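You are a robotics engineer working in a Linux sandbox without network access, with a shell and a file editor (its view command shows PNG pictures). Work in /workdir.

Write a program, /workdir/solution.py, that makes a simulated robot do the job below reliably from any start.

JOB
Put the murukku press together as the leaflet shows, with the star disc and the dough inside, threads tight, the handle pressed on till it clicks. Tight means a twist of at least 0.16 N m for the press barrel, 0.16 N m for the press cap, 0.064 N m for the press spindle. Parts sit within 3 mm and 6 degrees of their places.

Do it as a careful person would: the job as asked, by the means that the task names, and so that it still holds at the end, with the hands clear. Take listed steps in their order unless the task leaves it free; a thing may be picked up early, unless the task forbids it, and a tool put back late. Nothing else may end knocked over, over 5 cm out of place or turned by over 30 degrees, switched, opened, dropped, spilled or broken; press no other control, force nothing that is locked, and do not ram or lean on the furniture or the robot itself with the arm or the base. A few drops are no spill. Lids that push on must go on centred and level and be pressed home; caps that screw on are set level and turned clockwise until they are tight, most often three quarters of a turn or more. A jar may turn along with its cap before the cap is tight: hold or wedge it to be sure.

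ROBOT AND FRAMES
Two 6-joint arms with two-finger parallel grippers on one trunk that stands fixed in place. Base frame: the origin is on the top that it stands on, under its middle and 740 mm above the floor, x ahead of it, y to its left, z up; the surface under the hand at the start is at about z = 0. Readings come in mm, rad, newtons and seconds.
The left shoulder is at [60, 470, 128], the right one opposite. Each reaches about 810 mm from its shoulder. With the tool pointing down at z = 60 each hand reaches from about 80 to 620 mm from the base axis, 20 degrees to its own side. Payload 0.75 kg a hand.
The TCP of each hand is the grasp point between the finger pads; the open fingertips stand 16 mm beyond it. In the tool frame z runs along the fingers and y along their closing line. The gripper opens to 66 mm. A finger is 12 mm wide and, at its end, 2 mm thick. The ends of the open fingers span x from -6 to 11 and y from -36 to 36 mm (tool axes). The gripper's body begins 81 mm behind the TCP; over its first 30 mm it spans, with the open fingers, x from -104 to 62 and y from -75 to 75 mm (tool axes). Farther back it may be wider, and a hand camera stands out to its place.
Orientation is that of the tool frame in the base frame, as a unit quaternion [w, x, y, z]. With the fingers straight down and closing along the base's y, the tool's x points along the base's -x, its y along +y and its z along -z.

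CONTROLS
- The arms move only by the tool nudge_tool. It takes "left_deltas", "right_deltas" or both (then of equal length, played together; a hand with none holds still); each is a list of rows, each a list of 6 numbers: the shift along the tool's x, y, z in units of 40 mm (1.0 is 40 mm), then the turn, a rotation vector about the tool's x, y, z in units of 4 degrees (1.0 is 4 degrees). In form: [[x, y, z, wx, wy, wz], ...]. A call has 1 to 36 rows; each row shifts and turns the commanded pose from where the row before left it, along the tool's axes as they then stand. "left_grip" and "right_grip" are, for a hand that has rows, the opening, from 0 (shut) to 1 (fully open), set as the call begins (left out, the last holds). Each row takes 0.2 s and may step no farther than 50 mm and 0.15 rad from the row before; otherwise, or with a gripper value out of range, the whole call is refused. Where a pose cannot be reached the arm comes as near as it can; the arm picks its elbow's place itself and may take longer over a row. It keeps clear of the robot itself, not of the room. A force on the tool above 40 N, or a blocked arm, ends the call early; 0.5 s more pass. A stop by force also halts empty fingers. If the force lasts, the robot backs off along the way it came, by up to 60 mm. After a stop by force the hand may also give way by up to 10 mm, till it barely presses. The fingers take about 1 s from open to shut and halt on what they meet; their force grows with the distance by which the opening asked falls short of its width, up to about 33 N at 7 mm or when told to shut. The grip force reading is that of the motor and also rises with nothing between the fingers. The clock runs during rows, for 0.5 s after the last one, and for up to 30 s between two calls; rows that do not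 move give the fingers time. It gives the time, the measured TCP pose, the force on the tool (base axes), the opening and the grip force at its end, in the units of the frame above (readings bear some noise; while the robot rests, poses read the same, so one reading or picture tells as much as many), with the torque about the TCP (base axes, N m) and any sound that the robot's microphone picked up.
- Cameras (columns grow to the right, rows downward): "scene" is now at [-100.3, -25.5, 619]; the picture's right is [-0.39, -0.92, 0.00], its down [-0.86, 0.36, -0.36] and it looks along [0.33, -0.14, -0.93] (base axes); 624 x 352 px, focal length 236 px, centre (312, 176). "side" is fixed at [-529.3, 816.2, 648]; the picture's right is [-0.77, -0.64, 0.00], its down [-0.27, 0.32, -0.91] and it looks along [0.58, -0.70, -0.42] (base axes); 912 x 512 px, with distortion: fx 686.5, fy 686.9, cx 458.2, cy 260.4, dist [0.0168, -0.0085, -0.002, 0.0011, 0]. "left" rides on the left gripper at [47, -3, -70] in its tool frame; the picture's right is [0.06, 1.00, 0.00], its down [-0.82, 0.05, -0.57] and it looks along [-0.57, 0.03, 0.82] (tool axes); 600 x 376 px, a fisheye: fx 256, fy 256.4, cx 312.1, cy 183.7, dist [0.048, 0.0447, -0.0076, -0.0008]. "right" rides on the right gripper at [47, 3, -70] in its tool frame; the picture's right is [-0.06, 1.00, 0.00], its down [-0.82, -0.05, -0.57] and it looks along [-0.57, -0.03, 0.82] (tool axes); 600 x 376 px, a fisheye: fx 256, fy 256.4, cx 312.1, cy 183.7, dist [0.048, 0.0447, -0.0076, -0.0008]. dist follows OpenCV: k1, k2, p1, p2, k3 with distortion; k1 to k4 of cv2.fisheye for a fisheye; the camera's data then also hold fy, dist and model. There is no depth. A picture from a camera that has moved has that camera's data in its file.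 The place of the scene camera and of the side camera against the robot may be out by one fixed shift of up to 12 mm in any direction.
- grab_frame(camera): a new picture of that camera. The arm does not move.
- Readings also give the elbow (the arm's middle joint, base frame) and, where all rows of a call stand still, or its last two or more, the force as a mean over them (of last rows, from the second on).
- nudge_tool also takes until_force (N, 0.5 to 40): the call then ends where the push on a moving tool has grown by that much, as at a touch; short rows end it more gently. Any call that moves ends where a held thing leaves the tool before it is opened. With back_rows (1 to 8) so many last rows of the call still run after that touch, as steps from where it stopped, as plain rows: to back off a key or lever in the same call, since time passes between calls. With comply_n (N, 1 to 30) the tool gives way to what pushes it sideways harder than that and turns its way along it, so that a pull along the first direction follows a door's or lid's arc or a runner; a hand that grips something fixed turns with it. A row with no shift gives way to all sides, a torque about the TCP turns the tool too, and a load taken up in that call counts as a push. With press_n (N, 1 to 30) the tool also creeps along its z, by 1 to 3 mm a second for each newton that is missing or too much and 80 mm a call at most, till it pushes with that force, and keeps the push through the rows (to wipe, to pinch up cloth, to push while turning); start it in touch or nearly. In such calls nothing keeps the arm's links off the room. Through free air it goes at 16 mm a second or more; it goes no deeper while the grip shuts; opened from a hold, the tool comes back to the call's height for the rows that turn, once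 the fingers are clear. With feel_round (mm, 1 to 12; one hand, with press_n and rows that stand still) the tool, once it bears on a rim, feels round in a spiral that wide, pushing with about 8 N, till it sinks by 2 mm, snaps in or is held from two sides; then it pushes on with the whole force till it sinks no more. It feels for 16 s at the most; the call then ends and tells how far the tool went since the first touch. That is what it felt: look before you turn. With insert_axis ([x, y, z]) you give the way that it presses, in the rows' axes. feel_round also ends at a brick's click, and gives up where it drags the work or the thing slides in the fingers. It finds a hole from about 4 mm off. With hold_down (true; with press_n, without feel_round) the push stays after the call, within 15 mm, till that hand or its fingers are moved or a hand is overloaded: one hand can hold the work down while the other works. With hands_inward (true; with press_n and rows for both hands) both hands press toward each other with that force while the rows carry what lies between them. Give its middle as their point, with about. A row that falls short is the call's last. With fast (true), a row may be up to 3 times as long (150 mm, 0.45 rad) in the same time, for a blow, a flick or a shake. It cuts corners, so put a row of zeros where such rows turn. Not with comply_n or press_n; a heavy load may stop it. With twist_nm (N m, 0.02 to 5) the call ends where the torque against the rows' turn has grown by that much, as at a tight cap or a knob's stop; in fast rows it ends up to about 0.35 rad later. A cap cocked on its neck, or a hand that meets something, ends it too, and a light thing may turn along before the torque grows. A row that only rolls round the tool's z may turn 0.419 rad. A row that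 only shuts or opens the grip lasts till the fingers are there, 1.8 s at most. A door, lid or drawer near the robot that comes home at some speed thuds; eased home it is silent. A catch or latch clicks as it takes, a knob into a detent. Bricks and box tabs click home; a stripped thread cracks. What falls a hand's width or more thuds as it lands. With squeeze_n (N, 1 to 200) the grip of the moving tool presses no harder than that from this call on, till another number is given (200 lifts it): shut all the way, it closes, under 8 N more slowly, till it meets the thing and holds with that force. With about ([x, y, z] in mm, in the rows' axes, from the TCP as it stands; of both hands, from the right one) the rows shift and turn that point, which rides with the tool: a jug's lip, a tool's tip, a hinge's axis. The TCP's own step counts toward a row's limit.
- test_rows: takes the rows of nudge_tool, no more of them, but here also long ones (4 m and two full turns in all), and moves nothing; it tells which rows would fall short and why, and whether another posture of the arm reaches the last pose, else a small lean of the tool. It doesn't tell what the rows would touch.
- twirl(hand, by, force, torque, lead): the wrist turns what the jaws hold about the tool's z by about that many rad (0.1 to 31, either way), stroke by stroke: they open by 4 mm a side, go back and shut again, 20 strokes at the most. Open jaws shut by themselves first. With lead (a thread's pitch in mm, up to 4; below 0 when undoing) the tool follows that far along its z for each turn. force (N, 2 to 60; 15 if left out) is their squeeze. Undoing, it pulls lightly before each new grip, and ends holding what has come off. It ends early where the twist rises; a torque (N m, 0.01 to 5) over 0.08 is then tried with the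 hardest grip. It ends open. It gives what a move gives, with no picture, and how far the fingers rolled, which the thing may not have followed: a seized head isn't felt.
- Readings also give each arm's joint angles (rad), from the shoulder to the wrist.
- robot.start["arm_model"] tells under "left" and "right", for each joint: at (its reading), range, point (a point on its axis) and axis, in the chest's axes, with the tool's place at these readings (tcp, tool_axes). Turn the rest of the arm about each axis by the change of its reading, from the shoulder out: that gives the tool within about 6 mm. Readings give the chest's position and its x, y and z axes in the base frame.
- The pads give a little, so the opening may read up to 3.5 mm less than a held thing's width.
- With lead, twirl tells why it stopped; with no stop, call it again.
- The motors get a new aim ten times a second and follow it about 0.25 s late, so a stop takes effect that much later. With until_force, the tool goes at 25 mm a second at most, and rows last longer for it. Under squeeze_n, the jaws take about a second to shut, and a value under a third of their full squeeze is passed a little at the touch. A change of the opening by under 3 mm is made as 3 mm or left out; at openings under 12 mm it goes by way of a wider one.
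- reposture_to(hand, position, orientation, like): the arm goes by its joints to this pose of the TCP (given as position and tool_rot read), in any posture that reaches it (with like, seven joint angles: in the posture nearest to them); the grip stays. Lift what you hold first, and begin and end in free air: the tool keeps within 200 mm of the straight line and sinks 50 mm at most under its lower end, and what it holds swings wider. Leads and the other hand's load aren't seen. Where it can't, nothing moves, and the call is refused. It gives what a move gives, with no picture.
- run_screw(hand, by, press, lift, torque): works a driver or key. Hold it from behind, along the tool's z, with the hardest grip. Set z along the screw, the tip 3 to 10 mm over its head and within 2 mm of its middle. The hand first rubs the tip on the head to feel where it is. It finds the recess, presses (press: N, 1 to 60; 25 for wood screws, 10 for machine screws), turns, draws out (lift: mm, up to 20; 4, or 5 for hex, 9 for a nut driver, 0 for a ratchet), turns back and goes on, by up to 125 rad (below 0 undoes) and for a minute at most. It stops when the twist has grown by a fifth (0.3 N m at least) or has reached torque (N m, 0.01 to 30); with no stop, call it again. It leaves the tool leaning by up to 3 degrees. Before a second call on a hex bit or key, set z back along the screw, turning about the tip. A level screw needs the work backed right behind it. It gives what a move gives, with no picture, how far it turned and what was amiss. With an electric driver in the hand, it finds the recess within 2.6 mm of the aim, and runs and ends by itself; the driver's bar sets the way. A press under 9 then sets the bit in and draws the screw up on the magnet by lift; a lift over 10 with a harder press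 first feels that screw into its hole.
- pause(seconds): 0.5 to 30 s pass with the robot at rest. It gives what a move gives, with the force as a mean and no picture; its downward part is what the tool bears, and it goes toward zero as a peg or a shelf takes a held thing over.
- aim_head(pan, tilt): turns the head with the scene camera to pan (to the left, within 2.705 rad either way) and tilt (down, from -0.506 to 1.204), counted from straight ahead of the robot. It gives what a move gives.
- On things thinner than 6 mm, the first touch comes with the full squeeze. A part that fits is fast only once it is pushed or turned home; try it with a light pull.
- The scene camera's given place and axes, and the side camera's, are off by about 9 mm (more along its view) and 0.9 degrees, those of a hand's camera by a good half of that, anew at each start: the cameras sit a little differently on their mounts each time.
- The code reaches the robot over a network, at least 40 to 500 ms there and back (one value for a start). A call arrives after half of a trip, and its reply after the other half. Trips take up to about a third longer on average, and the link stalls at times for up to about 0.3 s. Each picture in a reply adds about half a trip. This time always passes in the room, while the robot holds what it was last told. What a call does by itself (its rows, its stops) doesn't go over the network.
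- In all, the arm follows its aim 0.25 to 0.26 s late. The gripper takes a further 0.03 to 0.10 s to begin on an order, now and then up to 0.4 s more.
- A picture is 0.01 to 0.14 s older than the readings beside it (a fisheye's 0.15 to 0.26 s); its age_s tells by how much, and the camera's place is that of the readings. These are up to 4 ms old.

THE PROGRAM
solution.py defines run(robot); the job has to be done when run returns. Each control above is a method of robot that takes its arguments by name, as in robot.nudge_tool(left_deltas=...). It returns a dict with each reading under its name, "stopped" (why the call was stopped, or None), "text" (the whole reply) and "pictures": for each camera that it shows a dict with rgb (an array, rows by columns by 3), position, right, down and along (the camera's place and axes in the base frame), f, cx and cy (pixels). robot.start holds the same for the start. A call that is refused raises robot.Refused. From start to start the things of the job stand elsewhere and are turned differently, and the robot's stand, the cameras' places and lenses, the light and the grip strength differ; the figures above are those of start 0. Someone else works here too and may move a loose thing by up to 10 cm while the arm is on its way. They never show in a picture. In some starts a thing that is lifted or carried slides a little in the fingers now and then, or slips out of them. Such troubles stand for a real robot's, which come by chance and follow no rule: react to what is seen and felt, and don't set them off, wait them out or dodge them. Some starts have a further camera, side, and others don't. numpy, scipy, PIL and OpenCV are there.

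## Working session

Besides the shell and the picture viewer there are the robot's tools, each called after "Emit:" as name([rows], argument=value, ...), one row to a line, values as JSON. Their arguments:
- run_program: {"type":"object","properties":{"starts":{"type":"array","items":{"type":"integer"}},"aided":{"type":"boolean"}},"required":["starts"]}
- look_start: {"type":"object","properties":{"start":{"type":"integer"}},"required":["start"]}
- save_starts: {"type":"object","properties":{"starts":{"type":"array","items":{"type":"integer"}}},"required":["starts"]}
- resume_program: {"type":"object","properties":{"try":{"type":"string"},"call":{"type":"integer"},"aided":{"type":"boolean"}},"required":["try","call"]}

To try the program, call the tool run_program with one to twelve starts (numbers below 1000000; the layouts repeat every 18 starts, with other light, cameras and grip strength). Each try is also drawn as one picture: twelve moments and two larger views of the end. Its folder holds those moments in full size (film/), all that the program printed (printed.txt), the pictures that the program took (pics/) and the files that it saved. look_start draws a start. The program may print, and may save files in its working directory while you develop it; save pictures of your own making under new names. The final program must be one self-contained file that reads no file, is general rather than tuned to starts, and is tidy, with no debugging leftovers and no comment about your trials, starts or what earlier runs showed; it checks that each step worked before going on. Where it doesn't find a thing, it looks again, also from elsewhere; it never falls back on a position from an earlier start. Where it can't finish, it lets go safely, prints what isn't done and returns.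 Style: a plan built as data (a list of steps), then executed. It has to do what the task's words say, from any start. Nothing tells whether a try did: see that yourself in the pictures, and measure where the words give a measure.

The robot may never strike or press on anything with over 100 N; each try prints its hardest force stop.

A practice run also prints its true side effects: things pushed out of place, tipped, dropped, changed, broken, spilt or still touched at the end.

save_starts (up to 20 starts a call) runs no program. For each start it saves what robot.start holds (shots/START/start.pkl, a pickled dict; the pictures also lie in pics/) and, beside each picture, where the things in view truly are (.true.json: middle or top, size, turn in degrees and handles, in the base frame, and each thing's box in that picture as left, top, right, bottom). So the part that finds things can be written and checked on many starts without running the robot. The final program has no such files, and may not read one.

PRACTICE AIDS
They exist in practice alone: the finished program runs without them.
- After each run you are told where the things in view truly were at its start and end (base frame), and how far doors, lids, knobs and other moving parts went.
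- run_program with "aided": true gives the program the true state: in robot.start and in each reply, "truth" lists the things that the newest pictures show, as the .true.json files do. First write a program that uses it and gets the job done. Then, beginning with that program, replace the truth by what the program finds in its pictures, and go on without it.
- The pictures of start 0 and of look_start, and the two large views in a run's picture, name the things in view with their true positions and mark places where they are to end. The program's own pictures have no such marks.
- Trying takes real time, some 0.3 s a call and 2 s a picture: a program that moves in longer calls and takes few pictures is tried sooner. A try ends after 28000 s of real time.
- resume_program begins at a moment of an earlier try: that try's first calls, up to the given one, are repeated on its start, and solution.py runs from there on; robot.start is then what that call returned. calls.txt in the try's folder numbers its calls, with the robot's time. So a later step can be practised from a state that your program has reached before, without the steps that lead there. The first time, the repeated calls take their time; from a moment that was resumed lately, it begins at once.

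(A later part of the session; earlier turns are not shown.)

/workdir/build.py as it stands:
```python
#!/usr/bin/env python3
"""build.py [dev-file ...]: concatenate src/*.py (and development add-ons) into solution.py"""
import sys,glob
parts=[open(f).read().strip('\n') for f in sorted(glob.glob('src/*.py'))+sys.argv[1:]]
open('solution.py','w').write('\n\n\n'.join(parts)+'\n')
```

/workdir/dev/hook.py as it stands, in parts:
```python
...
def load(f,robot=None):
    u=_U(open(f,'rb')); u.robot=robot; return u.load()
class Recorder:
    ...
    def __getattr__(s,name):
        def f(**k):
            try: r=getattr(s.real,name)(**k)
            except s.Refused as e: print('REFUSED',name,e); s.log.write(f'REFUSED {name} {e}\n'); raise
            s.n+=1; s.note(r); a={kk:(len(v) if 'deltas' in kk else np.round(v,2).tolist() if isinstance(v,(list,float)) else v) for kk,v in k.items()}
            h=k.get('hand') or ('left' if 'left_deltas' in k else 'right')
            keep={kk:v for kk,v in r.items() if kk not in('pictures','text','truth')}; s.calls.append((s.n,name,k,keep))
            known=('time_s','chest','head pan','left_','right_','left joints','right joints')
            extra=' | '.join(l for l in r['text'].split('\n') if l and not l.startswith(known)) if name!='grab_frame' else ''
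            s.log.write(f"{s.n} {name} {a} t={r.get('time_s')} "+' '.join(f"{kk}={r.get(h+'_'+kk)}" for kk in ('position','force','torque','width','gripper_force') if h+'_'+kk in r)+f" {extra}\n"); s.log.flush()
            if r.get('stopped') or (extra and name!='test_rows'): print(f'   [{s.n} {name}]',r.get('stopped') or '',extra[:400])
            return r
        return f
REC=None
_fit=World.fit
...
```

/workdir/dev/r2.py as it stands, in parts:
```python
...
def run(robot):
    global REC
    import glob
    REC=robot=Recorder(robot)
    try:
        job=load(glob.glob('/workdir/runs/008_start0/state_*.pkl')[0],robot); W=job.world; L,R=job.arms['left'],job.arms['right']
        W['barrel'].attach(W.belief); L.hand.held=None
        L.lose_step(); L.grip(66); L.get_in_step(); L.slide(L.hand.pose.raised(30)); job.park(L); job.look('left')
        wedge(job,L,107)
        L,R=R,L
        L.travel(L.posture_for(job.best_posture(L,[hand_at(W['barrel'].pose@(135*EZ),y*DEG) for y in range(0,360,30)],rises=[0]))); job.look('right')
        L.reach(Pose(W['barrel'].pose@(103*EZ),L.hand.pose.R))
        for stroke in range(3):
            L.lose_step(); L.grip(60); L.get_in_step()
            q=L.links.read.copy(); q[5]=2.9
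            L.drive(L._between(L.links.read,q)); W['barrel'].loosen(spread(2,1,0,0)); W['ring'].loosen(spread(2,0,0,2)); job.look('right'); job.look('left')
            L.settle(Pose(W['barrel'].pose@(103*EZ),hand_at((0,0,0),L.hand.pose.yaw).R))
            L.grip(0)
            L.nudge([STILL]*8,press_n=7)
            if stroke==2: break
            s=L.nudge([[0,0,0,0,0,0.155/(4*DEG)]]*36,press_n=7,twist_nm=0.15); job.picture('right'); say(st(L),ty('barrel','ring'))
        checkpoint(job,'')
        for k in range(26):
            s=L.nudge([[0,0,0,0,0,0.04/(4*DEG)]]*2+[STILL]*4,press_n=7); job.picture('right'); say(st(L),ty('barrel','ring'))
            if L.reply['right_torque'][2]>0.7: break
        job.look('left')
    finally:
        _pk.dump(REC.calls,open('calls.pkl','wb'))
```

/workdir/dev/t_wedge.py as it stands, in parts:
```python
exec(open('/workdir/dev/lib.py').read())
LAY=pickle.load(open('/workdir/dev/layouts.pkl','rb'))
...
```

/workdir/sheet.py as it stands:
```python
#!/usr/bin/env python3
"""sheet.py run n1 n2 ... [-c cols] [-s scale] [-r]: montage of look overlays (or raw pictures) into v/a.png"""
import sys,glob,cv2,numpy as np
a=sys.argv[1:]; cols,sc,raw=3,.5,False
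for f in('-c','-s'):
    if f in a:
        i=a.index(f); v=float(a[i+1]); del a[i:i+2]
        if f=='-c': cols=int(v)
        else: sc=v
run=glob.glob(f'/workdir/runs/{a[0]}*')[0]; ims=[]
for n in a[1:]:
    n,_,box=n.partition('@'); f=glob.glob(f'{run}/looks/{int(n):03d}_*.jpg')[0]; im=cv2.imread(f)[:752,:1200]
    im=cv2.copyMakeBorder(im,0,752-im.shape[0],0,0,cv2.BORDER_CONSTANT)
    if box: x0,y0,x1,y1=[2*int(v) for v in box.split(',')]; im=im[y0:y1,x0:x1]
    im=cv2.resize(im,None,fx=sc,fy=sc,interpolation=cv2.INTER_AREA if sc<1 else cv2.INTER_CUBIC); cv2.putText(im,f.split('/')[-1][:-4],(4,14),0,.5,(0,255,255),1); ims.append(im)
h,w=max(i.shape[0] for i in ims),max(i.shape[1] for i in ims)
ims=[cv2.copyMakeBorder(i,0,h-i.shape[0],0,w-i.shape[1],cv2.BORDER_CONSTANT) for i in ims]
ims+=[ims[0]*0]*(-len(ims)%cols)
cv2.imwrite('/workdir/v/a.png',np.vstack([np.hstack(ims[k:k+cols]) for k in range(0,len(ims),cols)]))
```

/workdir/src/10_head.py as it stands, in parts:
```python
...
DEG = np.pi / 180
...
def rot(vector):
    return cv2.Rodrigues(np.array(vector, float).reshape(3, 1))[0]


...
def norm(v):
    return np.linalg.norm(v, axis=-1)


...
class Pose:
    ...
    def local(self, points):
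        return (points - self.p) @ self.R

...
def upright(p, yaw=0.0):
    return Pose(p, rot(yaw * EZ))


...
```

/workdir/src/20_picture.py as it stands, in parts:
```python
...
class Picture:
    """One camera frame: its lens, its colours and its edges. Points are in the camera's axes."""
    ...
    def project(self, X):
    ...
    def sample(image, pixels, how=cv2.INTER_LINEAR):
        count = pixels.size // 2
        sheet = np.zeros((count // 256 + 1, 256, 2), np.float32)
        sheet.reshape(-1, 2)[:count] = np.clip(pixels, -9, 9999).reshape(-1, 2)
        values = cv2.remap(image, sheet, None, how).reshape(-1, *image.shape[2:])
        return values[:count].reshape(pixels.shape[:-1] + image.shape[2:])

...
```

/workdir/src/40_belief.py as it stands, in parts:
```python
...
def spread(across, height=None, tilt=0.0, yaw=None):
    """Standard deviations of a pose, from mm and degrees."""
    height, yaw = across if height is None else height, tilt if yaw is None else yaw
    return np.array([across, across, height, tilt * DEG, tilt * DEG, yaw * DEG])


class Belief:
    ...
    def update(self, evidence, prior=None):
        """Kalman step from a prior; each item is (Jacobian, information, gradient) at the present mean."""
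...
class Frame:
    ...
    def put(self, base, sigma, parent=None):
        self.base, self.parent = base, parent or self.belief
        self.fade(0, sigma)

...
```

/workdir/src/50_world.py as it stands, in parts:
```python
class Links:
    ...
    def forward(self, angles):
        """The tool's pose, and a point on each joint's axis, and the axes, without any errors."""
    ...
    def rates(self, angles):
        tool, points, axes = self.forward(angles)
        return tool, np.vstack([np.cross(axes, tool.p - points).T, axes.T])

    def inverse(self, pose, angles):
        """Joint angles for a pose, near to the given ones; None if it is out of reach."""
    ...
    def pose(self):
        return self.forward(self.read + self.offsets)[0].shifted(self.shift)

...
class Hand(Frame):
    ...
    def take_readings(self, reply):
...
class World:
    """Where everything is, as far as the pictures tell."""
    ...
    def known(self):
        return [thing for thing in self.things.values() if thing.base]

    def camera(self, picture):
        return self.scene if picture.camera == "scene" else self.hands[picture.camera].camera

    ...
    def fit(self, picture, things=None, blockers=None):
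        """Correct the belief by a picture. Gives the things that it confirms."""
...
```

```bash
cd /workdir && cat $(ls -d runs/*/ | tail -1)printed.txt | cut -c1-250
```

```text
@7 wedge [(9, (0, np.float64(165.0), np.float64(48.0), np.float64(-90.0))), (7, (0, np.float64(150.0), np.float64(48.0), np.float64(-90.0))), (7, (0, np.float64(180.0), np.float64(48.0), np.float64(-90.0)))] [ 1.1  0.6  1.6  1.   0.9 -0.4]
@17 p=[166.8 -31.8  18.5] roll=-0.37 F=[0.0, -0.6, -0.7] Tz=-0.02
   [38 nudge_tool]  right hand out of reach, approached as far as the arm can: row 2 (row 2: joint 6 at its end (1 is at the shoulder); short by 0.0 mm and 0.14 rad)
@39 p=[119.4 -74.8 116.9] roll=3.05 F=[0.6, -0.5, 1.7] Tz=0.08 barr [119.0, -75.0] yaw97 z11 t0 ring [119.0, -75.0] yaw-119 z0 t0
   [49 nudge_tool]  right hand out of reach, approached as far as the arm can: row 2 (row 2: joint 6 at its end (1 is at the shoulder); short by 0.0 mm and 0.14 rad)
@50 p=[119.3 -72.5 115.8] roll=3.05 F=[-0.1, 0.8, 5.1] Tz=0.06 barr [119.0, -72.0] yaw88 z11 t0 ring [119.0, -72.0] yaw-120 z0 t0
@61 CHECKPOINT  /workdir/runs/012_start0
@63 p=[119.7 -68.9 115.1] roll=2.97 F=[-0.4, -0.4, 8.6] Tz=0.07 barr [120.0, -69.0] yaw83 z11 t0 ring [120.0, -69.0] yaw-121 z0 t0
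@65 p=[119.7 -68.9 115.1] roll=3.05 F=[-0.8, -2.2, 11.7] Tz=0.05 barr [120.0, -69.0] yaw79 z11 t0 ring [120.0, -69.0] yaw-121 z0 t0
   [66 nudge_tool]  right hand out of reach, approached as far as the arm can: row 1 (row 1: joint 6 at its end (1 is at the shoulder); short by 0.0 mm and 0.017 rad)
@67 p=[119.8 -68.7 115.1] roll=3.05 F=[-0.8, -2.5, 8.2] Tz=0.03 barr [120.0, -69.0] yaw78 z11 t0 ring [120.0, -69.0] yaw-122 z0 t0
   [68 nudge_tool]  right hand out of reach, approached as far as the arm can: row 1 (row 1: joint 6 at its end (1 is at the shoulder); short by 0.0 mm and 0.035 rad)
@69 p=[119.7 -68.5 115. ] roll=3.05 F=[-0.8, -1.7, 9.1] Tz=0.0 barr [120.0, -69.0] yaw78 z11 t0 ring [120.0, -69.0] yaw-122 z0 t0
   [70 nudge_tool]  right hand out of reach, approached as far as the arm can: row 1 (row 1: joint 6 at its end (1 is at the shoulder); short by 0.0 mm and 0.035 rad)
@71 p=[119.7 -68.5 115. ] roll=3.06 F=[-1.9, -1.3, 8.8] Tz=0.06 barr [120.0, -68.0] yaw78 z11 t0 ring [120.0, -68.0] yaw-122 z0 t0
   [72 nudge_tool]  right hand out of reach, approached as far as the arm can: row 1 (row 1: joint 6 at its end (1 is at the shoulder); short by 0.0 mm and 0.035 rad)
@73 p=[119.7 -68.5 115. ] roll=3.06 F=[-2.3, -2.2, 10.5] Tz=0.04 barr [120.0, -68.0] yaw78 z11 t0 ring [120.0, -68.0] yaw-122 z0 t0
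   [74 nudge_tool]  right hand out of reach, approached as far as the arm can: row 1 (row 1: joint 6 at its end (1 is at the shoulder); short by 0.0 mm and 0.035 rad)
@75 p=[119.7 -68.5 114.9] roll=3.06 F=[-1.8, -0.7, 10.4] Tz=0.1 barr [120.0, -68.0] yaw77 z11 t0 ring [120.0, -68.0] yaw-122 z0 t0
   [76 nudge_tool]  right hand out of reach, approached as far as the arm can: row 1 (row 1: joint 6 at its end (1 is at the shoulder); short by 0.0 mm and 0.035 rad)
@77 p=[119.9 -68.5 114.8] roll=3.06 F=[-1.8, -0.8, 9.8] Tz=0.04 barr [120.0, -68.0] yaw77 z11 t0 ring [120.0, -68.0] yaw-122 z0 t0
   [78 nudge_tool]  right hand out of reach, approached as far as the arm can: row 1 (row 1: joint 6 at its end (1 is at the shoulder); short by 0.0 mm and 0.035 rad)
@79 p=[120.5 -68.4 114.8] roll=3.06 F=[-3.0, -0.7, 7.9] Tz=0.04 barr [120.0, -68.0] yaw77 z11 t0 ring [120.0, -68.0] yaw-122 z0 t0
   [80 nudge_tool]  right hand out of reach, approached as far as the arm can: row 1 (row 1: joint 6 at its end (1 is at the shoulder); short by 0.0 mm and 0.035 rad)
@81 p=[120.7 -68.4 114.9] roll=3.06 F=[-3.5, -0.6, 8.0] Tz=0.01 barr [120.0, -68.0] yaw77 z11 t0 ring [120.0, -68.0] yaw-122 z0 t0
   [82 nudge_tool]  right hand out of reach, approached as far as the arm can: row 1 (row 1: joint 6 at its end (1 is at the shoulder); short by 0.0 mm and 0.035 rad)
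@83 p=[120.7 -68.4 114.9] roll=3.06 F=[-3.6, 0.4, 8.7] Tz=-0.01 barr [120.0, -68.0] yaw77 z11 t0 ring [120.0, -68.0] yaw-122 z0 t0
   [84 nudge_tool]  right hand out of reach, approached as far as the arm can: row 1 (row 1: joint 6 at its end (1 is at the shoulder); short by 0.0 mm and 0.035 rad)
@85 p=[120.8 -68.4 114.9] roll=3.06 F=[-3.6, 0.3, 9.4] Tz=0.02 barr [120.0, -68.0] yaw77 z11 t0 ring [120.0, -68.0] yaw-122 z0 t0
   [86 nudge_tool]  right hand out of reach, approached as far as the arm can: row 1 (row 1: joint 6 at its end (1 is at the shoulder); short by 0.0 mm and 0.035 rad)
@87 p=[125.1 -68.4 115.3] roll=3.06 F=[-4.3, 0.9, 7.9] Tz=0.01 barr [124.0, -68.0] yaw76 z11 t1 ring [124.0, -68.0] yaw-122 z0 t1
   [88 nudge_tool]  right hand out of reach, approached as far as the arm can: row 1 (row 1: joint 6 at its end (1 is at the shoulder); short by 0.0 mm and 0.035 rad)
@89 p=[125.1 -68.4 115.3] roll=3.06 F=[-3.2, 0.6, 7.0] Tz=-0.01 barr [124.0, -68.0] yaw76 z11 t1 ring [124.0, -68.0] yaw-122 z0 t1
   [90 nudge_tool]  right hand out of reach, approached as far as the arm can: row 1 (row 1: joint 6 at its end (1 is at the shoulder); short by 0.0 mm and 0.035 rad)
@91 p=[125.3 -68.6 115.3] roll=3.06 F=[-3.6, 0.2, 7.2] Tz=0.08 barr [124.0, -68.0] yaw76 z11 t1 ring [124.0, -68.0] yaw-122 z0 t1
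   [92 nudge_tool]  right hand out of reach, approached as far as the arm can: row 1 (row 1: joint 6 at its end (1 is at the shoulder); short by 0.0 mm and 0.035 rad)
@93 p=[125.6 -68.9 115.4] roll=3.06 F=[-4.3, -1.9, 6.6] Tz=-0.02 barr [125.0, -69.0] yaw76 z11 t1 ring [124.0, -68.0] yaw-122 z0 t1
   [94 nudge_tool]  right hand out of reach, approached as far as the arm can: row 1 (row 1: joint 6 at its end (1 is at the shoulder); short by 0.0 mm and 0.035 rad)
@95 p=[125.8 -68.9 115.7] roll=3.05 F=[-4.7, -0.9, 6.9] Tz=0.0 barr [125.0, -69.0] yaw76 z11 t1 ring [124.0, -68.0] yaw-122 z0 t1
   [96 nudge_tool]  right hand out of reach, approached as far as the arm can: row 1 (row 1: joint 6 at its end (1 is at the shoulder); short by 0.0 mm and 0.035 rad)
@97 p=[125.9 -68.9 115.7] roll=3.06 F=[-4.6, 1.6, 8.9] Tz=0.08 barr [125.0, -69.0] yaw75 z11 t1 ring [124.0, -68.0] yaw-122 z0 t1
   [98 nudge_tool]  right hand out of reach, approached as far as the arm can: row 1 (row 1: joint 6 at its end (1 is at the shoulder); short by 0.0 mm and 0.035 rad)
@99 p=[125.9 -68.9 115.7] roll=3.06 F=[-5.1, 1.6, 9.1] Tz=0.05 barr [125.0, -69.0] yaw75 z11 t1 ring [124.0, -68.0] yaw-122 z0 t1
   [100 nudge_tool]  right hand out of reach, approached as far as the arm can: row 1 (row 1: joint 6 at its end (1 is at the shoulder); short by 0.0 mm and 0.035 rad)
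@101 p=[126.7 -69.1 115.4] roll=3.06 F=[-5.4, -0.4, 8.2] Tz=0.02 barr [126.0, -69.0] yaw75 z11 t1 ring [125.0, -69.0] yaw-121 z0 t1
   [102 nudge_tool]  right hand out of reach, approached as far as the arm can: row 1 (row 1: joint 6 at its end (1 is at the shoulder); short by 0.0 mm and 0.035 rad)
@103 p=[137.2 -71.  115. ] roll=3.06 F=[-2.5, 0.0, 7.0] Tz=0.0 barr [136.0, -71.0] yaw74 z11 t1 ring [136.0, -71.0] yaw-107 z0 t1
   [104 nudge_tool]  right hand out of reach, approached as far as the arm can: row 1 (row 1: joint 6 at its end (1 is at the shoulder); short by 0.0 mm and 0.035 rad)
@105 p=[137.2 -71.  115. ] roll=3.06 F=[-3.2, 0.6, 9.3] Tz=0.09 barr [136.0, -71.0] yaw74 z11 t1 ring [136.0, -71.0] yaw-107 z0 t1
   [106 nudge_tool]  right hand out of reach, approached as far as the arm can: row 1 (row 1: joint 6 at its end (1 is at the shoulder); short by 0.0 mm and 0.035 rad)
@107 p=[137.2 -71.  115. ] roll=3.06 F=[-4.1, 0.0, 8.1] Tz=0.03 barr [136.0, -71.0] yaw74 z11 t1 ring [136.0, -71.0] yaw-107 z0 t1
   [108 nudge_tool]  right hand out of reach, approached as far as the arm can: row 1 (row 1: joint 6 at its end (1 is at the shoulder); short by 0.0 mm and 0.035 rad)
@109 p=[137.2 -71.  115.1] roll=3.06 F=[-4.7, 0.3, 9.0] Tz=0.0 barr [136.0, -71.0] yaw74 z11 t1 ring [136.0, -71.0] yaw-107 z0 t1
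   [110 nudge_tool]  right hand out of reach, approached as far as the arm can: row 1 (row 1: joint 6 at its end (1 is at the shoulder); short by 0.0 mm and 0.035 rad)
@111 p=[137.5 -71.  115.1] roll=3.06 F=[-5.3, 0.1, 10.5] Tz=0.08 barr [137.0, -71.0] yaw74 z11 t1 ring [136.0, -71.0] yaw-107 z0 t1
   [112 nudge_tool]  right hand out of reach, approached as far as the arm can: row 1 (row 1: joint 6 at its end (1 is at the shoulder); short by 0.0 mm and 0.035 rad)
@113 p=[137.6 -71.  115.1] roll=3.06 F=[-5.5, 0.4, 11.0] Tz=0.04 barr [137.0, -71.0] yaw74 z11 t1 ring [136.0, -71.0] yaw-107 z0 t1
```

```bash
cd /workdir && grep LOOK runs/012_start0/calls.log | cut -c1-230 | sed -n 4,14p; python3 - <<'EOF'
s=open('/workdir/dev/r2.py').read()
s=s.replace("q[5]=2.9","q[5]=-2.9*np.sign(L.links.axes[5]@L.links.tool.R[:,2])")
open('/workdir/dev/r2.py','w').write(s)
s=open('/workdir/dev/hook.py').read()
s=s.replace("'left joints','right joints')","'left joints','right joints')").replace("extra[:400]","extra[:200]")
open('/workdir/dev/hook.py','w').write(s)
EOF
./build.py dev/hook.py dev/r2.py
```

```text
   LOOK looks/017_left d=[0. 0. 0.][0. 0. 0.]  MISS []
   LOOK looks/019_right d=[1.1 0.1 1.9][-0.5  0.1  0.1] barr:0.83[,0.7,-1.2,0.6] discH:0.92 sauc:1.00 doug:0.93[,0.5,1.,-0.1] ring:0.97[,0.7,-1.1,0.4] MISS []
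   LOOK looks/031_right d=[ 1.3  0.  -1.6][-0.2  0.3  0. ] barr:0.72[,0.3,-0.2,1.3] pist:0.92[,0.3,-2.,-0.9] hand:0.83[,1.2,-1.9,-0.3] cap:0.86[-0.7,-1.9,-0.1] spinH:1.00 ring:0.61[,0.1,-2.1,0.4] MISS []
   LOOK looks/032_left d=[0. 0. 0.][0. 0. 0.]  MISS []
   LOOK looks/044_right d=[ 0.3 -0.2 -0.5][-0.   0.1  0. ] barr:0.71[0.4,0.1,1.4] pist:0.89[,0.3,-1.9,-0.9] hand:0.85[,1.2,-1.8,-0.3] cap:0.80[-0.6,-1.8,-0.2] spinH:1.00 ring:0.62[,0.5,-1.8,0.4] MISS []
   LOOK looks/045_left d=[0. 0. 0.][0. 0. 0.]  MISS []
   LOOK looks/055_right d=[ 0.1 -0.2 -0.1][0.1 0.  0. ] barr:0.78[0.4,0.,1.5] pist:0.92[,0.3,-1.9,-0.9] cap:0.80[-0.7,-1.8,-0.2] hand:0.80[,1.2,-1.8,-0.3] spinH:1.00 ring:0.64[-0.,-1.9,0.4] MISS []
   LOOK looks/056_left d=[0. 0. 0.][0. 0. 0.]  MISS []
   LOOK looks/114_left d=[0. 0. 0.][0. 0. 0.]  MISS []
```

Emit:
resume_program(try="008_start0", call=76, aided=true)

```text
start 0: the program crashed; ended at 244 s after 54 calls; force stops 0; side effects: none; picture: runs/013_start0/film.png
truly, at the start (base frame, mm): press foot ring middle [119.0, -76.0, 12.0], turned -119.0 degrees; star disc middle [66.0, 207.0, 28.0], turned -91.0 degrees; roll of dough middle [239.0, 274.0, 40.0], turned -86.0 degrees; press piston middle [68.0, -217.0, 16.0], turned -105.0 degrees; press barrel middle [179.0, 141.0, 53.0], turned -104.0 degrees; press cap middle [6.0, -296.0, 13.0], turned -81.0 degrees; press spindle middle [261.0, -247.0, 63.0], turned -103.0 degrees; press handle middle [235.0, -359.0, 28.0], turned -103.0 degrees; murukku press leaflet middle [423.0, 54.0, 133.0], turned -90.0 degrees; steel saucer middle [239.0, 274.0, 6.0], turned -86.0 degrees; spindle holder middle [244.0, -320.0, 19.0], turned -103.0 degrees; fine-hole disc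 middle [68.0, 290.0, 28.0], turned -91.0 degrees; ribbon disc middle [65.0, 124.0, 28.0], turned -91.0 degrees; disc holder middle [66.0, 207.0, 13.0], turned -91.0 degrees
truly, at the end (base frame, mm): press foot ring middle [120.0, -68.0, 12.0], turned -128.0 degrees; star disc middle [120.0, -68.0, 6.0], turned -100.0 degrees; roll of dough middle [239.0, 274.0, 40.0], turned -86.0 degrees; press piston middle [68.0, -217.0, 16.0], turned -105.0 degrees; press barrel middle [120.0, -68.0, 60.0], turned -176.0 degrees; press cap middle [6.0, -296.0, 13.0], turned -81.0 degrees; press spindle middle [261.0, -247.0, 63.0], turned -103.0 degrees; press handle middle [235.0, -359.0, 28.0], turned -103.0 degrees; ribbon disc middle [65.0, 124.0, 28.0], turned -91.0 degrees; disc holder middle [66.0, 207.0, 13.0], turned -91.0 degrees; murukku press leaflet middle [423.0, 54.0, 133.0], turned -90.0 degrees; spindle holder middle [244.0, -320.0, 19.0], turned -103.0 degrees; steel saucer middle [239.0, 274.0, 6.0], turned -86.0 degrees; fine-hole disc middle [68.0, 290.0, 28.0], turned -91.0 degrees
@7 wedge [(9, (0, np.float64(165.0), np.float64(48.0), np.float64(-90.0))), (7, (0, np.float64(150.0), np.float64(48.0), np.float64(-90.0))), (7, (0, np.float64(180.0), np.float64(48.0), np.float64(-90.0)))] [ 1.1  0.6  1.6  1.   0.9 -0.4]
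@17 p=[166.9 -32.8  17.5] roll=-0.36 F=[-0.3, 0.3, -0.4] Tz=0.03
@37 p=[119.8 -73.5 112.9] roll=2.67 F=[-2.1, -0.1, 6.1] Tz=0.04 barr [120.0, -73.0] yaw142 z9 t0 ring [120.0, -73.0] yaw-123 z0 t0
@51 p=[119.5 -68.  111.7] roll=2.67 F=[-1.4, 0.3, 6.0] Tz=0.03 barr [120.0, -68.0] yaw-176 z8 t0 ring [120.0, -68.0] yaw-128 z0 t0
REFUSED reposture_to it found no way there; nothing moved
Traceback (most recent call last):
  File "solution.py", line 1322, in run
    L.lose_step(); L.grip(60); L.get_in_step()
                               ~~~~~~~~~~~~~^^
  File "solution.py", line 1026, in get_in_step
    self.call("reposture_to", hand=self.side, position=pose.p.tolist(), orientation=[w, x, y, z],
    ~~~~~~~~~^^^^^^^^^^^^^^^^^^^^^^^^^^^^^^^^^^^^^^^^^^^^^^^^^^^^^^^^^^^^^^^^^^^^^^^^^^^^^^^^^^^^
  File "solution.py", line 1001, in call
    self.reply = getattr(self.robot, control)(**arguments)
                 ~~~~~~~~~~~~~~~~~~~~~~~~~~~~^^^^^^^^^^^^^
  File "solution.py", line 1238, in f
    try: r=getattr(s.real,name)(**k)
           ~~~~~~~~~~~~~~~~~~~~^^^^^
Refused: it found no way there; nothing moved
```

```bash
cd /workdir && ./sheet.py 012_start0 44@200,90,430,290 -c 1 -s 1.5 && cp v/a.png v/b.png && ./sheet.py 008_start0 $(grep -B0 "LOOK.*barr" runs/008_start0/calls.log | sed -n 7p | sed 's/.*looks\/0*\([0-9]*\)_.*/\1/')@200,90,430,290 -c 1 -s 1.5 && cp v/a.png v/c.png && ./sheet.py 012_start0 17 19 -c 2 -s 0.575 && python3 -c "
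import cv2,numpy as np
b,c,a=[cv2.imread('/workdir/v/%s.png'%n) for n in 'bca']
top=np.hstack([b,c]); a=cv2.resize(a,(top.shape[1],a.shape[0]*top.shape[1]//a.shape[1]))
cv2.imwrite('/workdir/v/a.png',np.vstack([top,a]))"
```

```text
(no output)
```

View /workdir/v/a.png

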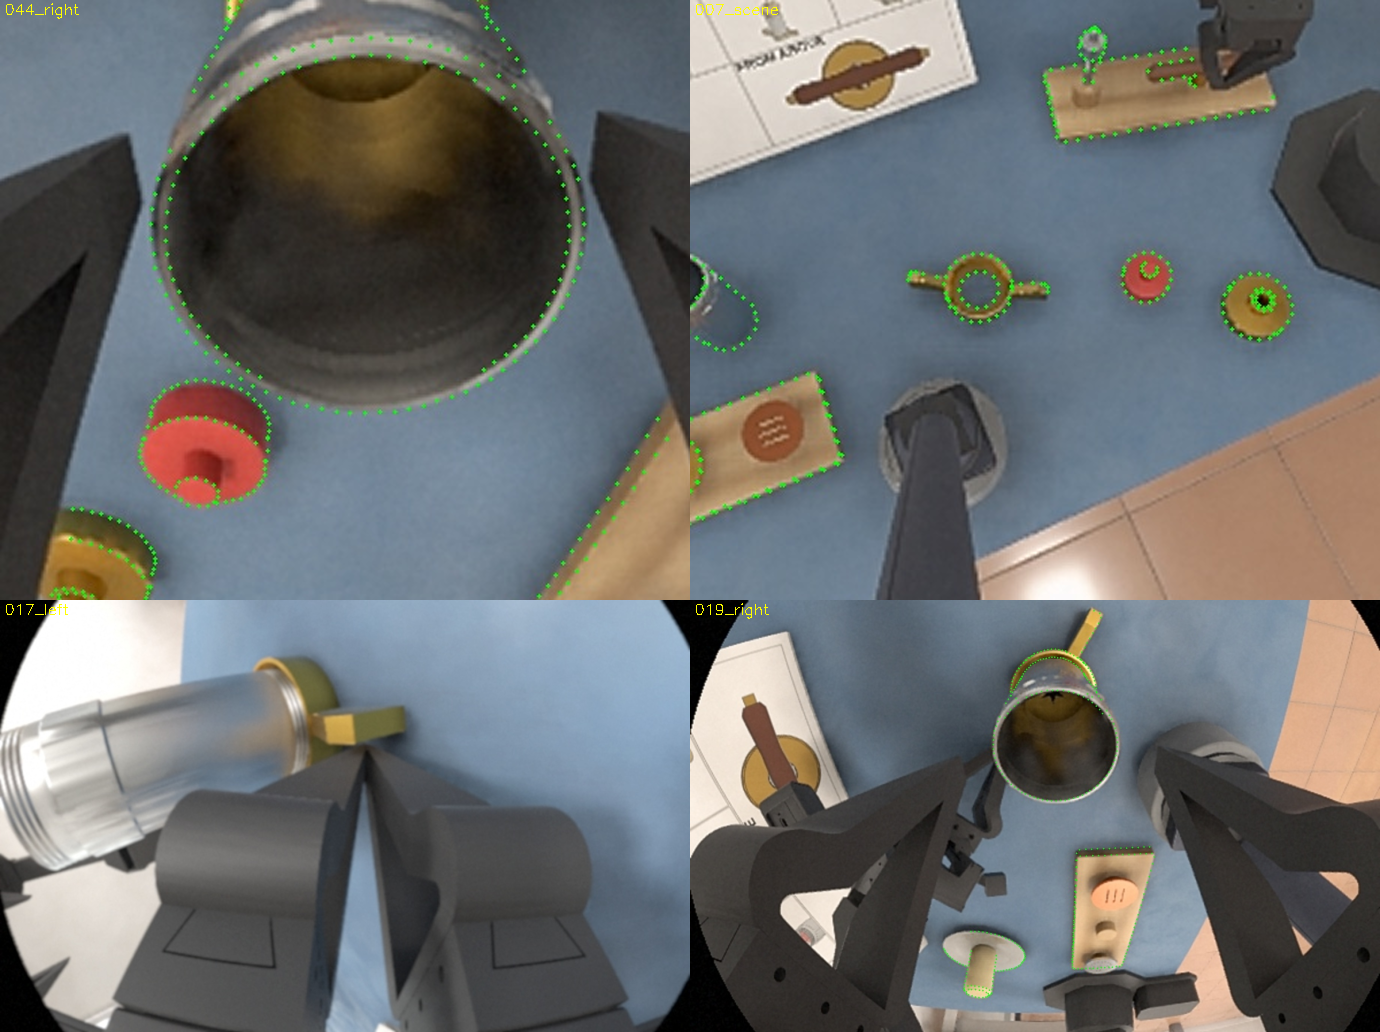

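```bash
cd /workdir && cat >> dev/lib.py <<'EOF'
_h=open('/workdir/dev/hook.py').read(); exec(_h[:_h.index('REC=None')])
def look(run,n):
    """world before the fit, the picture, and the truth of that call"""
    d=glob.glob(f'/workdir/runs/{run}*')[0]; W,pic,things=load(glob.glob(f'{d}/looks/{int(n):03d}_*.pkl')[0])
    p=Picture.__new__(Picture); p.__dict__.update(pic.__dict__)
    im=p.rgb.astype(np.float32); r,g,b=np.moveaxis(cv2.GaussianBlur(im,(0,0),0.7),2,0)
    p.tones=np.dstack([(r+g+b)/3,r-b,g-(r+b)/2]); p.colour=np.dstack([np.log((r+4)/(g+4)),np.log((b+4)/(g+4)),np.log(g+4)])-p.table_colour
    return W,p
def looks(run):
    d=glob.glob(f'/workdir/runs/{run}*')[0]; return sorted((int(f.split('/')[-1].split('_')[0]),f.split('_')[-1][:-4]) for f in glob.glob(d+'/looks/*.pkl'))
def polar(W,pic,pose,z,r0,r1,ppm=20):
    """plane z of a thing, unwrapped; the angle begins at the side away from the camera"""
    cam=W.camera(pic).pose; e=pose.local(cam.p); a=np.arctan2(e[1],e[0])+np.pi+np.linspace(0,2*np.pi,720)
    r=np.arange(r0,r1,1/ppm)[:,None]; X=np.stack([r*np.cos(a),r*np.sin(a),0*r*a+z],-1)
    im=pic.sample(pic.rgb[...,::-1].copy(),pic.project(cam.local(pose@X)),cv2.INTER_CUBIC).copy()
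    for k in range(int(np.ceil(r0)),int(r1)+1):
        y=int((k-r0)*ppm); im[y:y+1,::12]=(0,255,0); cv2.putText(im,str(k),(2,y+4),0,.35,(0,255,255),1)
    return im
EOF
grep -n "LOOK.*barr\|>>>" runs/008_start0/calls.log | cut -c1-200 | sed -n 12,26p
cat > dev/t4.py <<'EOF'
exec(open('/workdir/dev/lib.py').read())
ims=[]
for run,n,z in (('008_start1',43,0),('008_start1',50,0),('012',19,11.2),('012',44,11.1),('013',19,11.2)):
    W,pic=look(run,n); b=W['barrel']
    W.fit(pic,[t for t in W.known() if t is not b and t.shape.outlines and t.visible])
    b.put(upright((*b.pose.p[:2],z)),spread(2,0.01,0.01,0)); W.fit(pic,[b])
    print(run,n,b.pose.p,W['ring'].pose.p,[round(s.fitting,2) for s in W.sights],b.pose.local(W.camera(pic).pose.p))
    ims.append(polar(W,pic,b.pose,105,20.5,27.5))
cv2.imwrite('/workdir/v/a.png',cv2.resize(np.vstack(ims),None,fx=1.6,fy=1.6))
EOF
OMP_NUM_THREADS=1 python3 dev/t4.py
```

```text
55:>>> placed [ 0.5  0.3 19.5] tilt 0.05986651959486288 disc@36[119.0, -75.0, 21.0] yaw-91.0 tilt1 z[19.0, 23.0] ring@36[119.0, -76.0, 12.0] yaw-119.0 tilt0 z[0.0, 24.0]
61:>>> ['disc', 'ring', 'piston', 'handle', 'spindle holder', 'cap'] [ 0.6 -0.   4.1] disc@40[119.0, -76.0, 6.0] yaw-91.0 tilt0 z[4.0, 7.0]
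66:   LOOK looks/044_left d=[0.6 0.3 0.9][ 0.2 -0.1 -0. ] barr:0.47[,1.9,2.7,-0.6] spinH:0.91 spin:0.80[,1.5,-0.4,-1.,] hand:0.78[,1.3,-0.9,-0.2] discH:0.76 ring:0.93[1.1,1.4,0.4] MISS ['disc']
67:>>> barrel hover ['barrel', 'spindle holder', 'spindle', 'handle', 'disc holder', 'ring']
70:   LOOK looks/046_left d=[-0.4 -0.2 -0.2][-0.   0.1  0.1] barr:0.47[,1.5,2.8,-0.6] spinH:0.97 discH:0.93 ring:0.89[0.9,1.3,0.4] disc:0.43[,1.3,1.9,-0.1] MISS ['handle']
74:   LOOK looks/049_left d=[-0.1  0.  -0.5][-0.  0.  0.] barr:0.42[,1.2,2.6,-0.6] spinH:0.98 ring:0.93[0.8,1.3,0.4] discH:0.97 disc:0.41[,1.2,1.8,-0.2] MISS ['handle']
76:>>> before grip: thing in hand [ 0.4  1.  96.8] barrel@50[179.0, 141.0, 53.0] yaw-104.0 tilt0 z[0.0, 105.0]
79:>>> width 49.0 32.9
82:   LOOK looks/054_left d=[-0.   0.  -0.2][-0.  0.  0.] barr:0.46[0.6,2.9,0.2] spinH:0.98 discH:0.98 hand:0.74[,1.4,-0.8,-0.2] MISS []
83:>>> held True [ 1.1  0.4 95.7] tilt 0.43607266407685197 barrel@54[178.0, 143.0, 65.0] yaw-104.0 tilt1 z[12.0, 117.0]
87:   LOOK looks/057_left d=[-1.2  0.1  0.3][-0.3 -0.4 -0. ] barr:0.73[1.5,0.6,1.5] pist:0.93[,0.6,-1.1,-0.9] ring:0.93[,1.2,-0.,,0.4] MISS []
88:>>> over ['barrel', 'piston', 'ring'] [ 0.8  1.1 94.6]
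95:   LOOK looks/063_left d=[-0.7 -0.1 -0.3][ 0.  -0.2 -0. ] barr:0.69[1.4,0.5,0.9] pist:0.92[,0.6,-1.2,-0.9] ring:0.87[,1.3,-0.1,0.4] MISS []
101:   LOOK looks/068_left d=[-0.6  0.  -0.2][-0.  -0.1 -0. ] barr:0.64[0.8,0.6,0.3] pist:0.91[,0.6,-1.3,-0.9] ring:0.88[,1.3,-0.3,0.4] MISS []
108:>>> placed [-0.7 -0.8 20. ] tilt 0.2756637868374168 barrel@74[120.0, -77.0, 72.0] yaw106.0 tilt0 z[19.0, 125.0] ring@74[119.0, -76.0, 12.0] yaw-119.0 tilt0 z[0.0, 24.0]
008_start1 43 [227.   20.2  -0. ] [117.1  -9.6   0.3] [np.float32(0.54)] [-17.9  48.3 217.8]
008_start1 50 [226.4  20.4   0. ] [116.   -9.3   0.3] [np.float32(0.49)] [-18.   47.8 172.1]
012 19 [120.  -76.5  11.2] [120.1 -76.5   0.4] [np.float32(0.78)] [ -0.7 -44.1 212.2]
012 44 [119.3 -76.1  11.1] [119.3 -78.2   0.3] [np.float32(0.68)] [ -2.1  46.  177.4]
013 19 [120.3 -76.6  11.2] [120.5 -76.4   0.4] [np.float32(0.76)] [ -0.8 -43.6 211.6]
```

View /workdir/v/a.png

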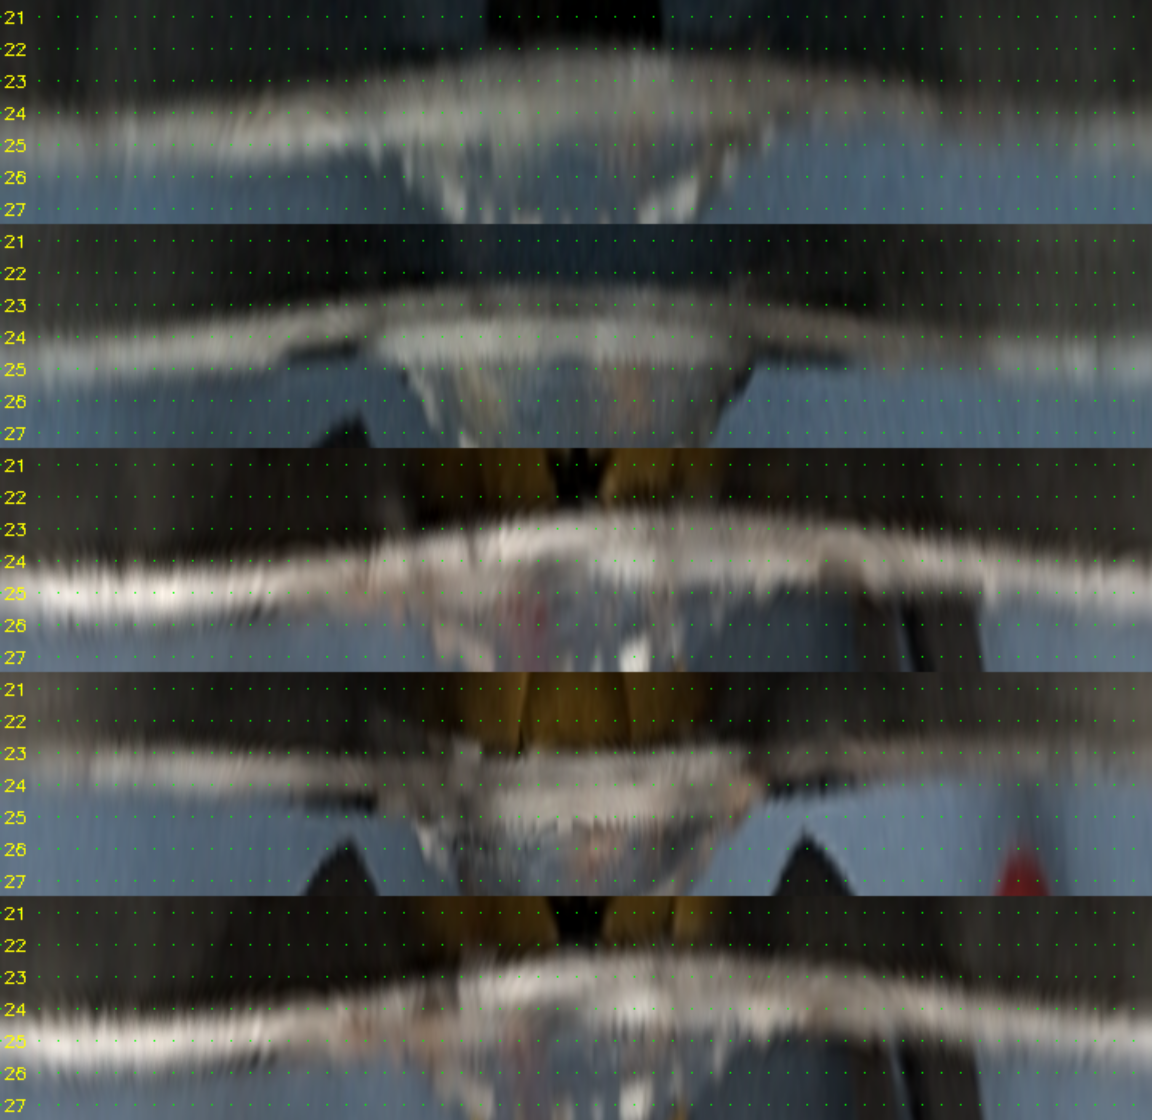

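```bash
cd /workdir && cat dev/joints.py && cat > dev/stiff.py <<'EOF'
exec(open('/workdir/dev/lib.py').read())
def series(run,side):
    d=glob.glob(f'/workdir/runs/{run}*')[0]; C=pickle.load(open(d+'/calls.pkl','rb')); st=int(d.split('start')[1])%18
    S=pickle.load(open(f'/workdir/shots/{st}/start.pkl','rb')); W=World(S); h=W.hands[side]; L=h.links; cmd=None; out=[]
    for n,name,k,r in C:
        if name=='grab_frame': continue
        h.take_readings(r)
        if name=='reposture_to' and k['hand']==side:
            w,x,y,z=k['orientation']; cmd=Pose(k['position'],Rotation.from_quat([x,y,z,w]).as_matrix())
        elif name=='nudge_tool' and side+'_deltas' in k and cmd is not None:
            if r['stopped'] or 'press_n' in k: break
            for rw in k[side+'_deltas']: cmd=cmd@Pose(np.array(rw[:3])*40,rot(np.array(rw[3:])*4*DEG))
        else: continue
        qc=L.inverse(cmd,L.read); J=L.rates(L.read)[1]; pts=L.forward(L.read)[1]
        tau=J.T@np.r_[np.array(r[side+'_force'])/1000,r[side+'_torque']]
        out.append(np.r_[(L.read-qc)*1000,tau,norm((pts[4]-pts[1])[:2])/100,norm((pts[4]-pts[2])[:2])/100])
    return np.array(out)
for run,side in (('004_start1','left'),('004_start0','left'),('003_start0','left'),('007_start0','right'),('008_start1','left')):
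    try: D=series(run,side)
    except Exception as e: print(run,e); continue
    print(run,len(D))
    for j in range(6):
        A=np.c_[np.ones(len(D)),D[:,6+j]]
        if j==1: A=np.c_[A,D[:,12]]
        if j==2: A=np.c_[A,D[:,13]]
        c=np.linalg.lstsq(A,D[:,j],rcond=None)[0]; print('  ',j,c,'K=%.0f'%(1000/c[1]),'rms %.1f of %.1f'%((A@c-D[:,j]).std(),D[:,j].std()))
EOF
OMP_NUM_THREADS=1 python3 dev/stiff.py
```

```text
exec(open('/workdir/dev/lib.py').read())
import re
run=glob.glob(f'runs/{sys.argv[1]}*')[0]; side=sys.argv[2]; a,b=int(sys.argv[3]),int(sys.argv[4]); st=int(run.split('start')[1])%18
C=pickle.load(open(run+'/calls.pkl','rb')); S=pickle.load(open(f'shots/{st}/start.pkl','rb')); W=World(S); H=W.hands[side]; cmd=None; qc0=None
np.set_printoptions(formatter={'float':lambda v:f'{v:5.1f}'})
for n,name,k,r in C:
    if 'time_s' not in r: continue
    q0=H.links.read.copy(); H.take_readings(r); q=H.links.read
    if name=='reposture_to' and k['hand']==side:
        w,x,y,z=k['orientation']; cmd=Pose(k['position'],Rotation.from_quat([x,y,z,w]).as_matrix())
    rows=k.get(side+'_deltas',[])
    for v in rows: cmd=cmd@Pose(np.array(v[:3])*40,rot(np.array(v[3:])*4*DEG))
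    if cmd is None: continue
    qc=H.links.inverse(cmd,q)
    if qc is None: continue
    if a<=n<=b: print(f'{n:3d} {len(rows):2d}','dcmd',np.clip(1000*(qc-qc0),-99,99),'dq',np.clip(1000*(q-q0),-99,99),'e',1000*(q-qc),'G' if side+'_grip' in k else '')
    qc0=qc
004_start1 82
   0 [-0.8 11.5] K=87 rms 5.1 of 5.8
   1 [-2.8  4.8  4.5] K=209 rms 10.8 of 13.2
   2 [-15.2   6.4   9.8] K=157 rms 4.4 of 7.4
   3 [-0.7  0. ] K=22309 rms 3.1 of 3.1
   4 [-0.7  2.3] K=442 rms 4.3 of 4.5
   5 [ 1.  28.3] K=35 rms 3.1 of 3.2
004_start0 57
   0 [-0.8  7.8] K=128 rms 4.6 of 5.0
   1 [-6.9 -1.5  5.7] K=-651 rms 10.4 of 12.4
   2 [6.  7.6 0.8] K=131 rms 5.3 of 8.7
   3 [0.3 2.6] K=388 rms 2.4 of 2.5
   4 [ 1.1 -0.8] K=-1183 rms 4.4 of 4.4
   5 [ 1.1 49.7] K=20 rms 3.1 of 3.5
003_start0 [Errno 2] No such file or directory: '/workdir/runs/003_start0/calls.pkl'
007_start0 43
   0 [-0.6  2.2] K=451 rms 2.4 of 2.4
   1 [-9.4 -1.8  6.1] K=-542 rms 2.4 of 4.2
   2 [ 87.9   2.2 -26.6] K=448 rms 2.5 of 2.7
   3 [-0.3  1.3] K=784 rms 2.1 of 2.1
   4 [3.7 4.2] K=240 rms 2.3 of 2.4
   5 [-0.9 43.4] K=23 rms 2.4 of 2.6
008_start1 41
   0 [-0.4  3.7] K=271 rms 1.6 of 1.9
   1 [-2.5  4.4  4.6] K=229 rms 2.7 of 7.0
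   2 [4.9 2.9 2. ] K=350 rms 3.0 of 3.6
   3 [-0.3  8.6] K=116 rms 2.5 of 2.7
   4 [0.7 6.4] K=156 rms 2.9 of 3.5
   5 [  1.3 -12. ] K=-83 rms 2.9 of 2.9
```

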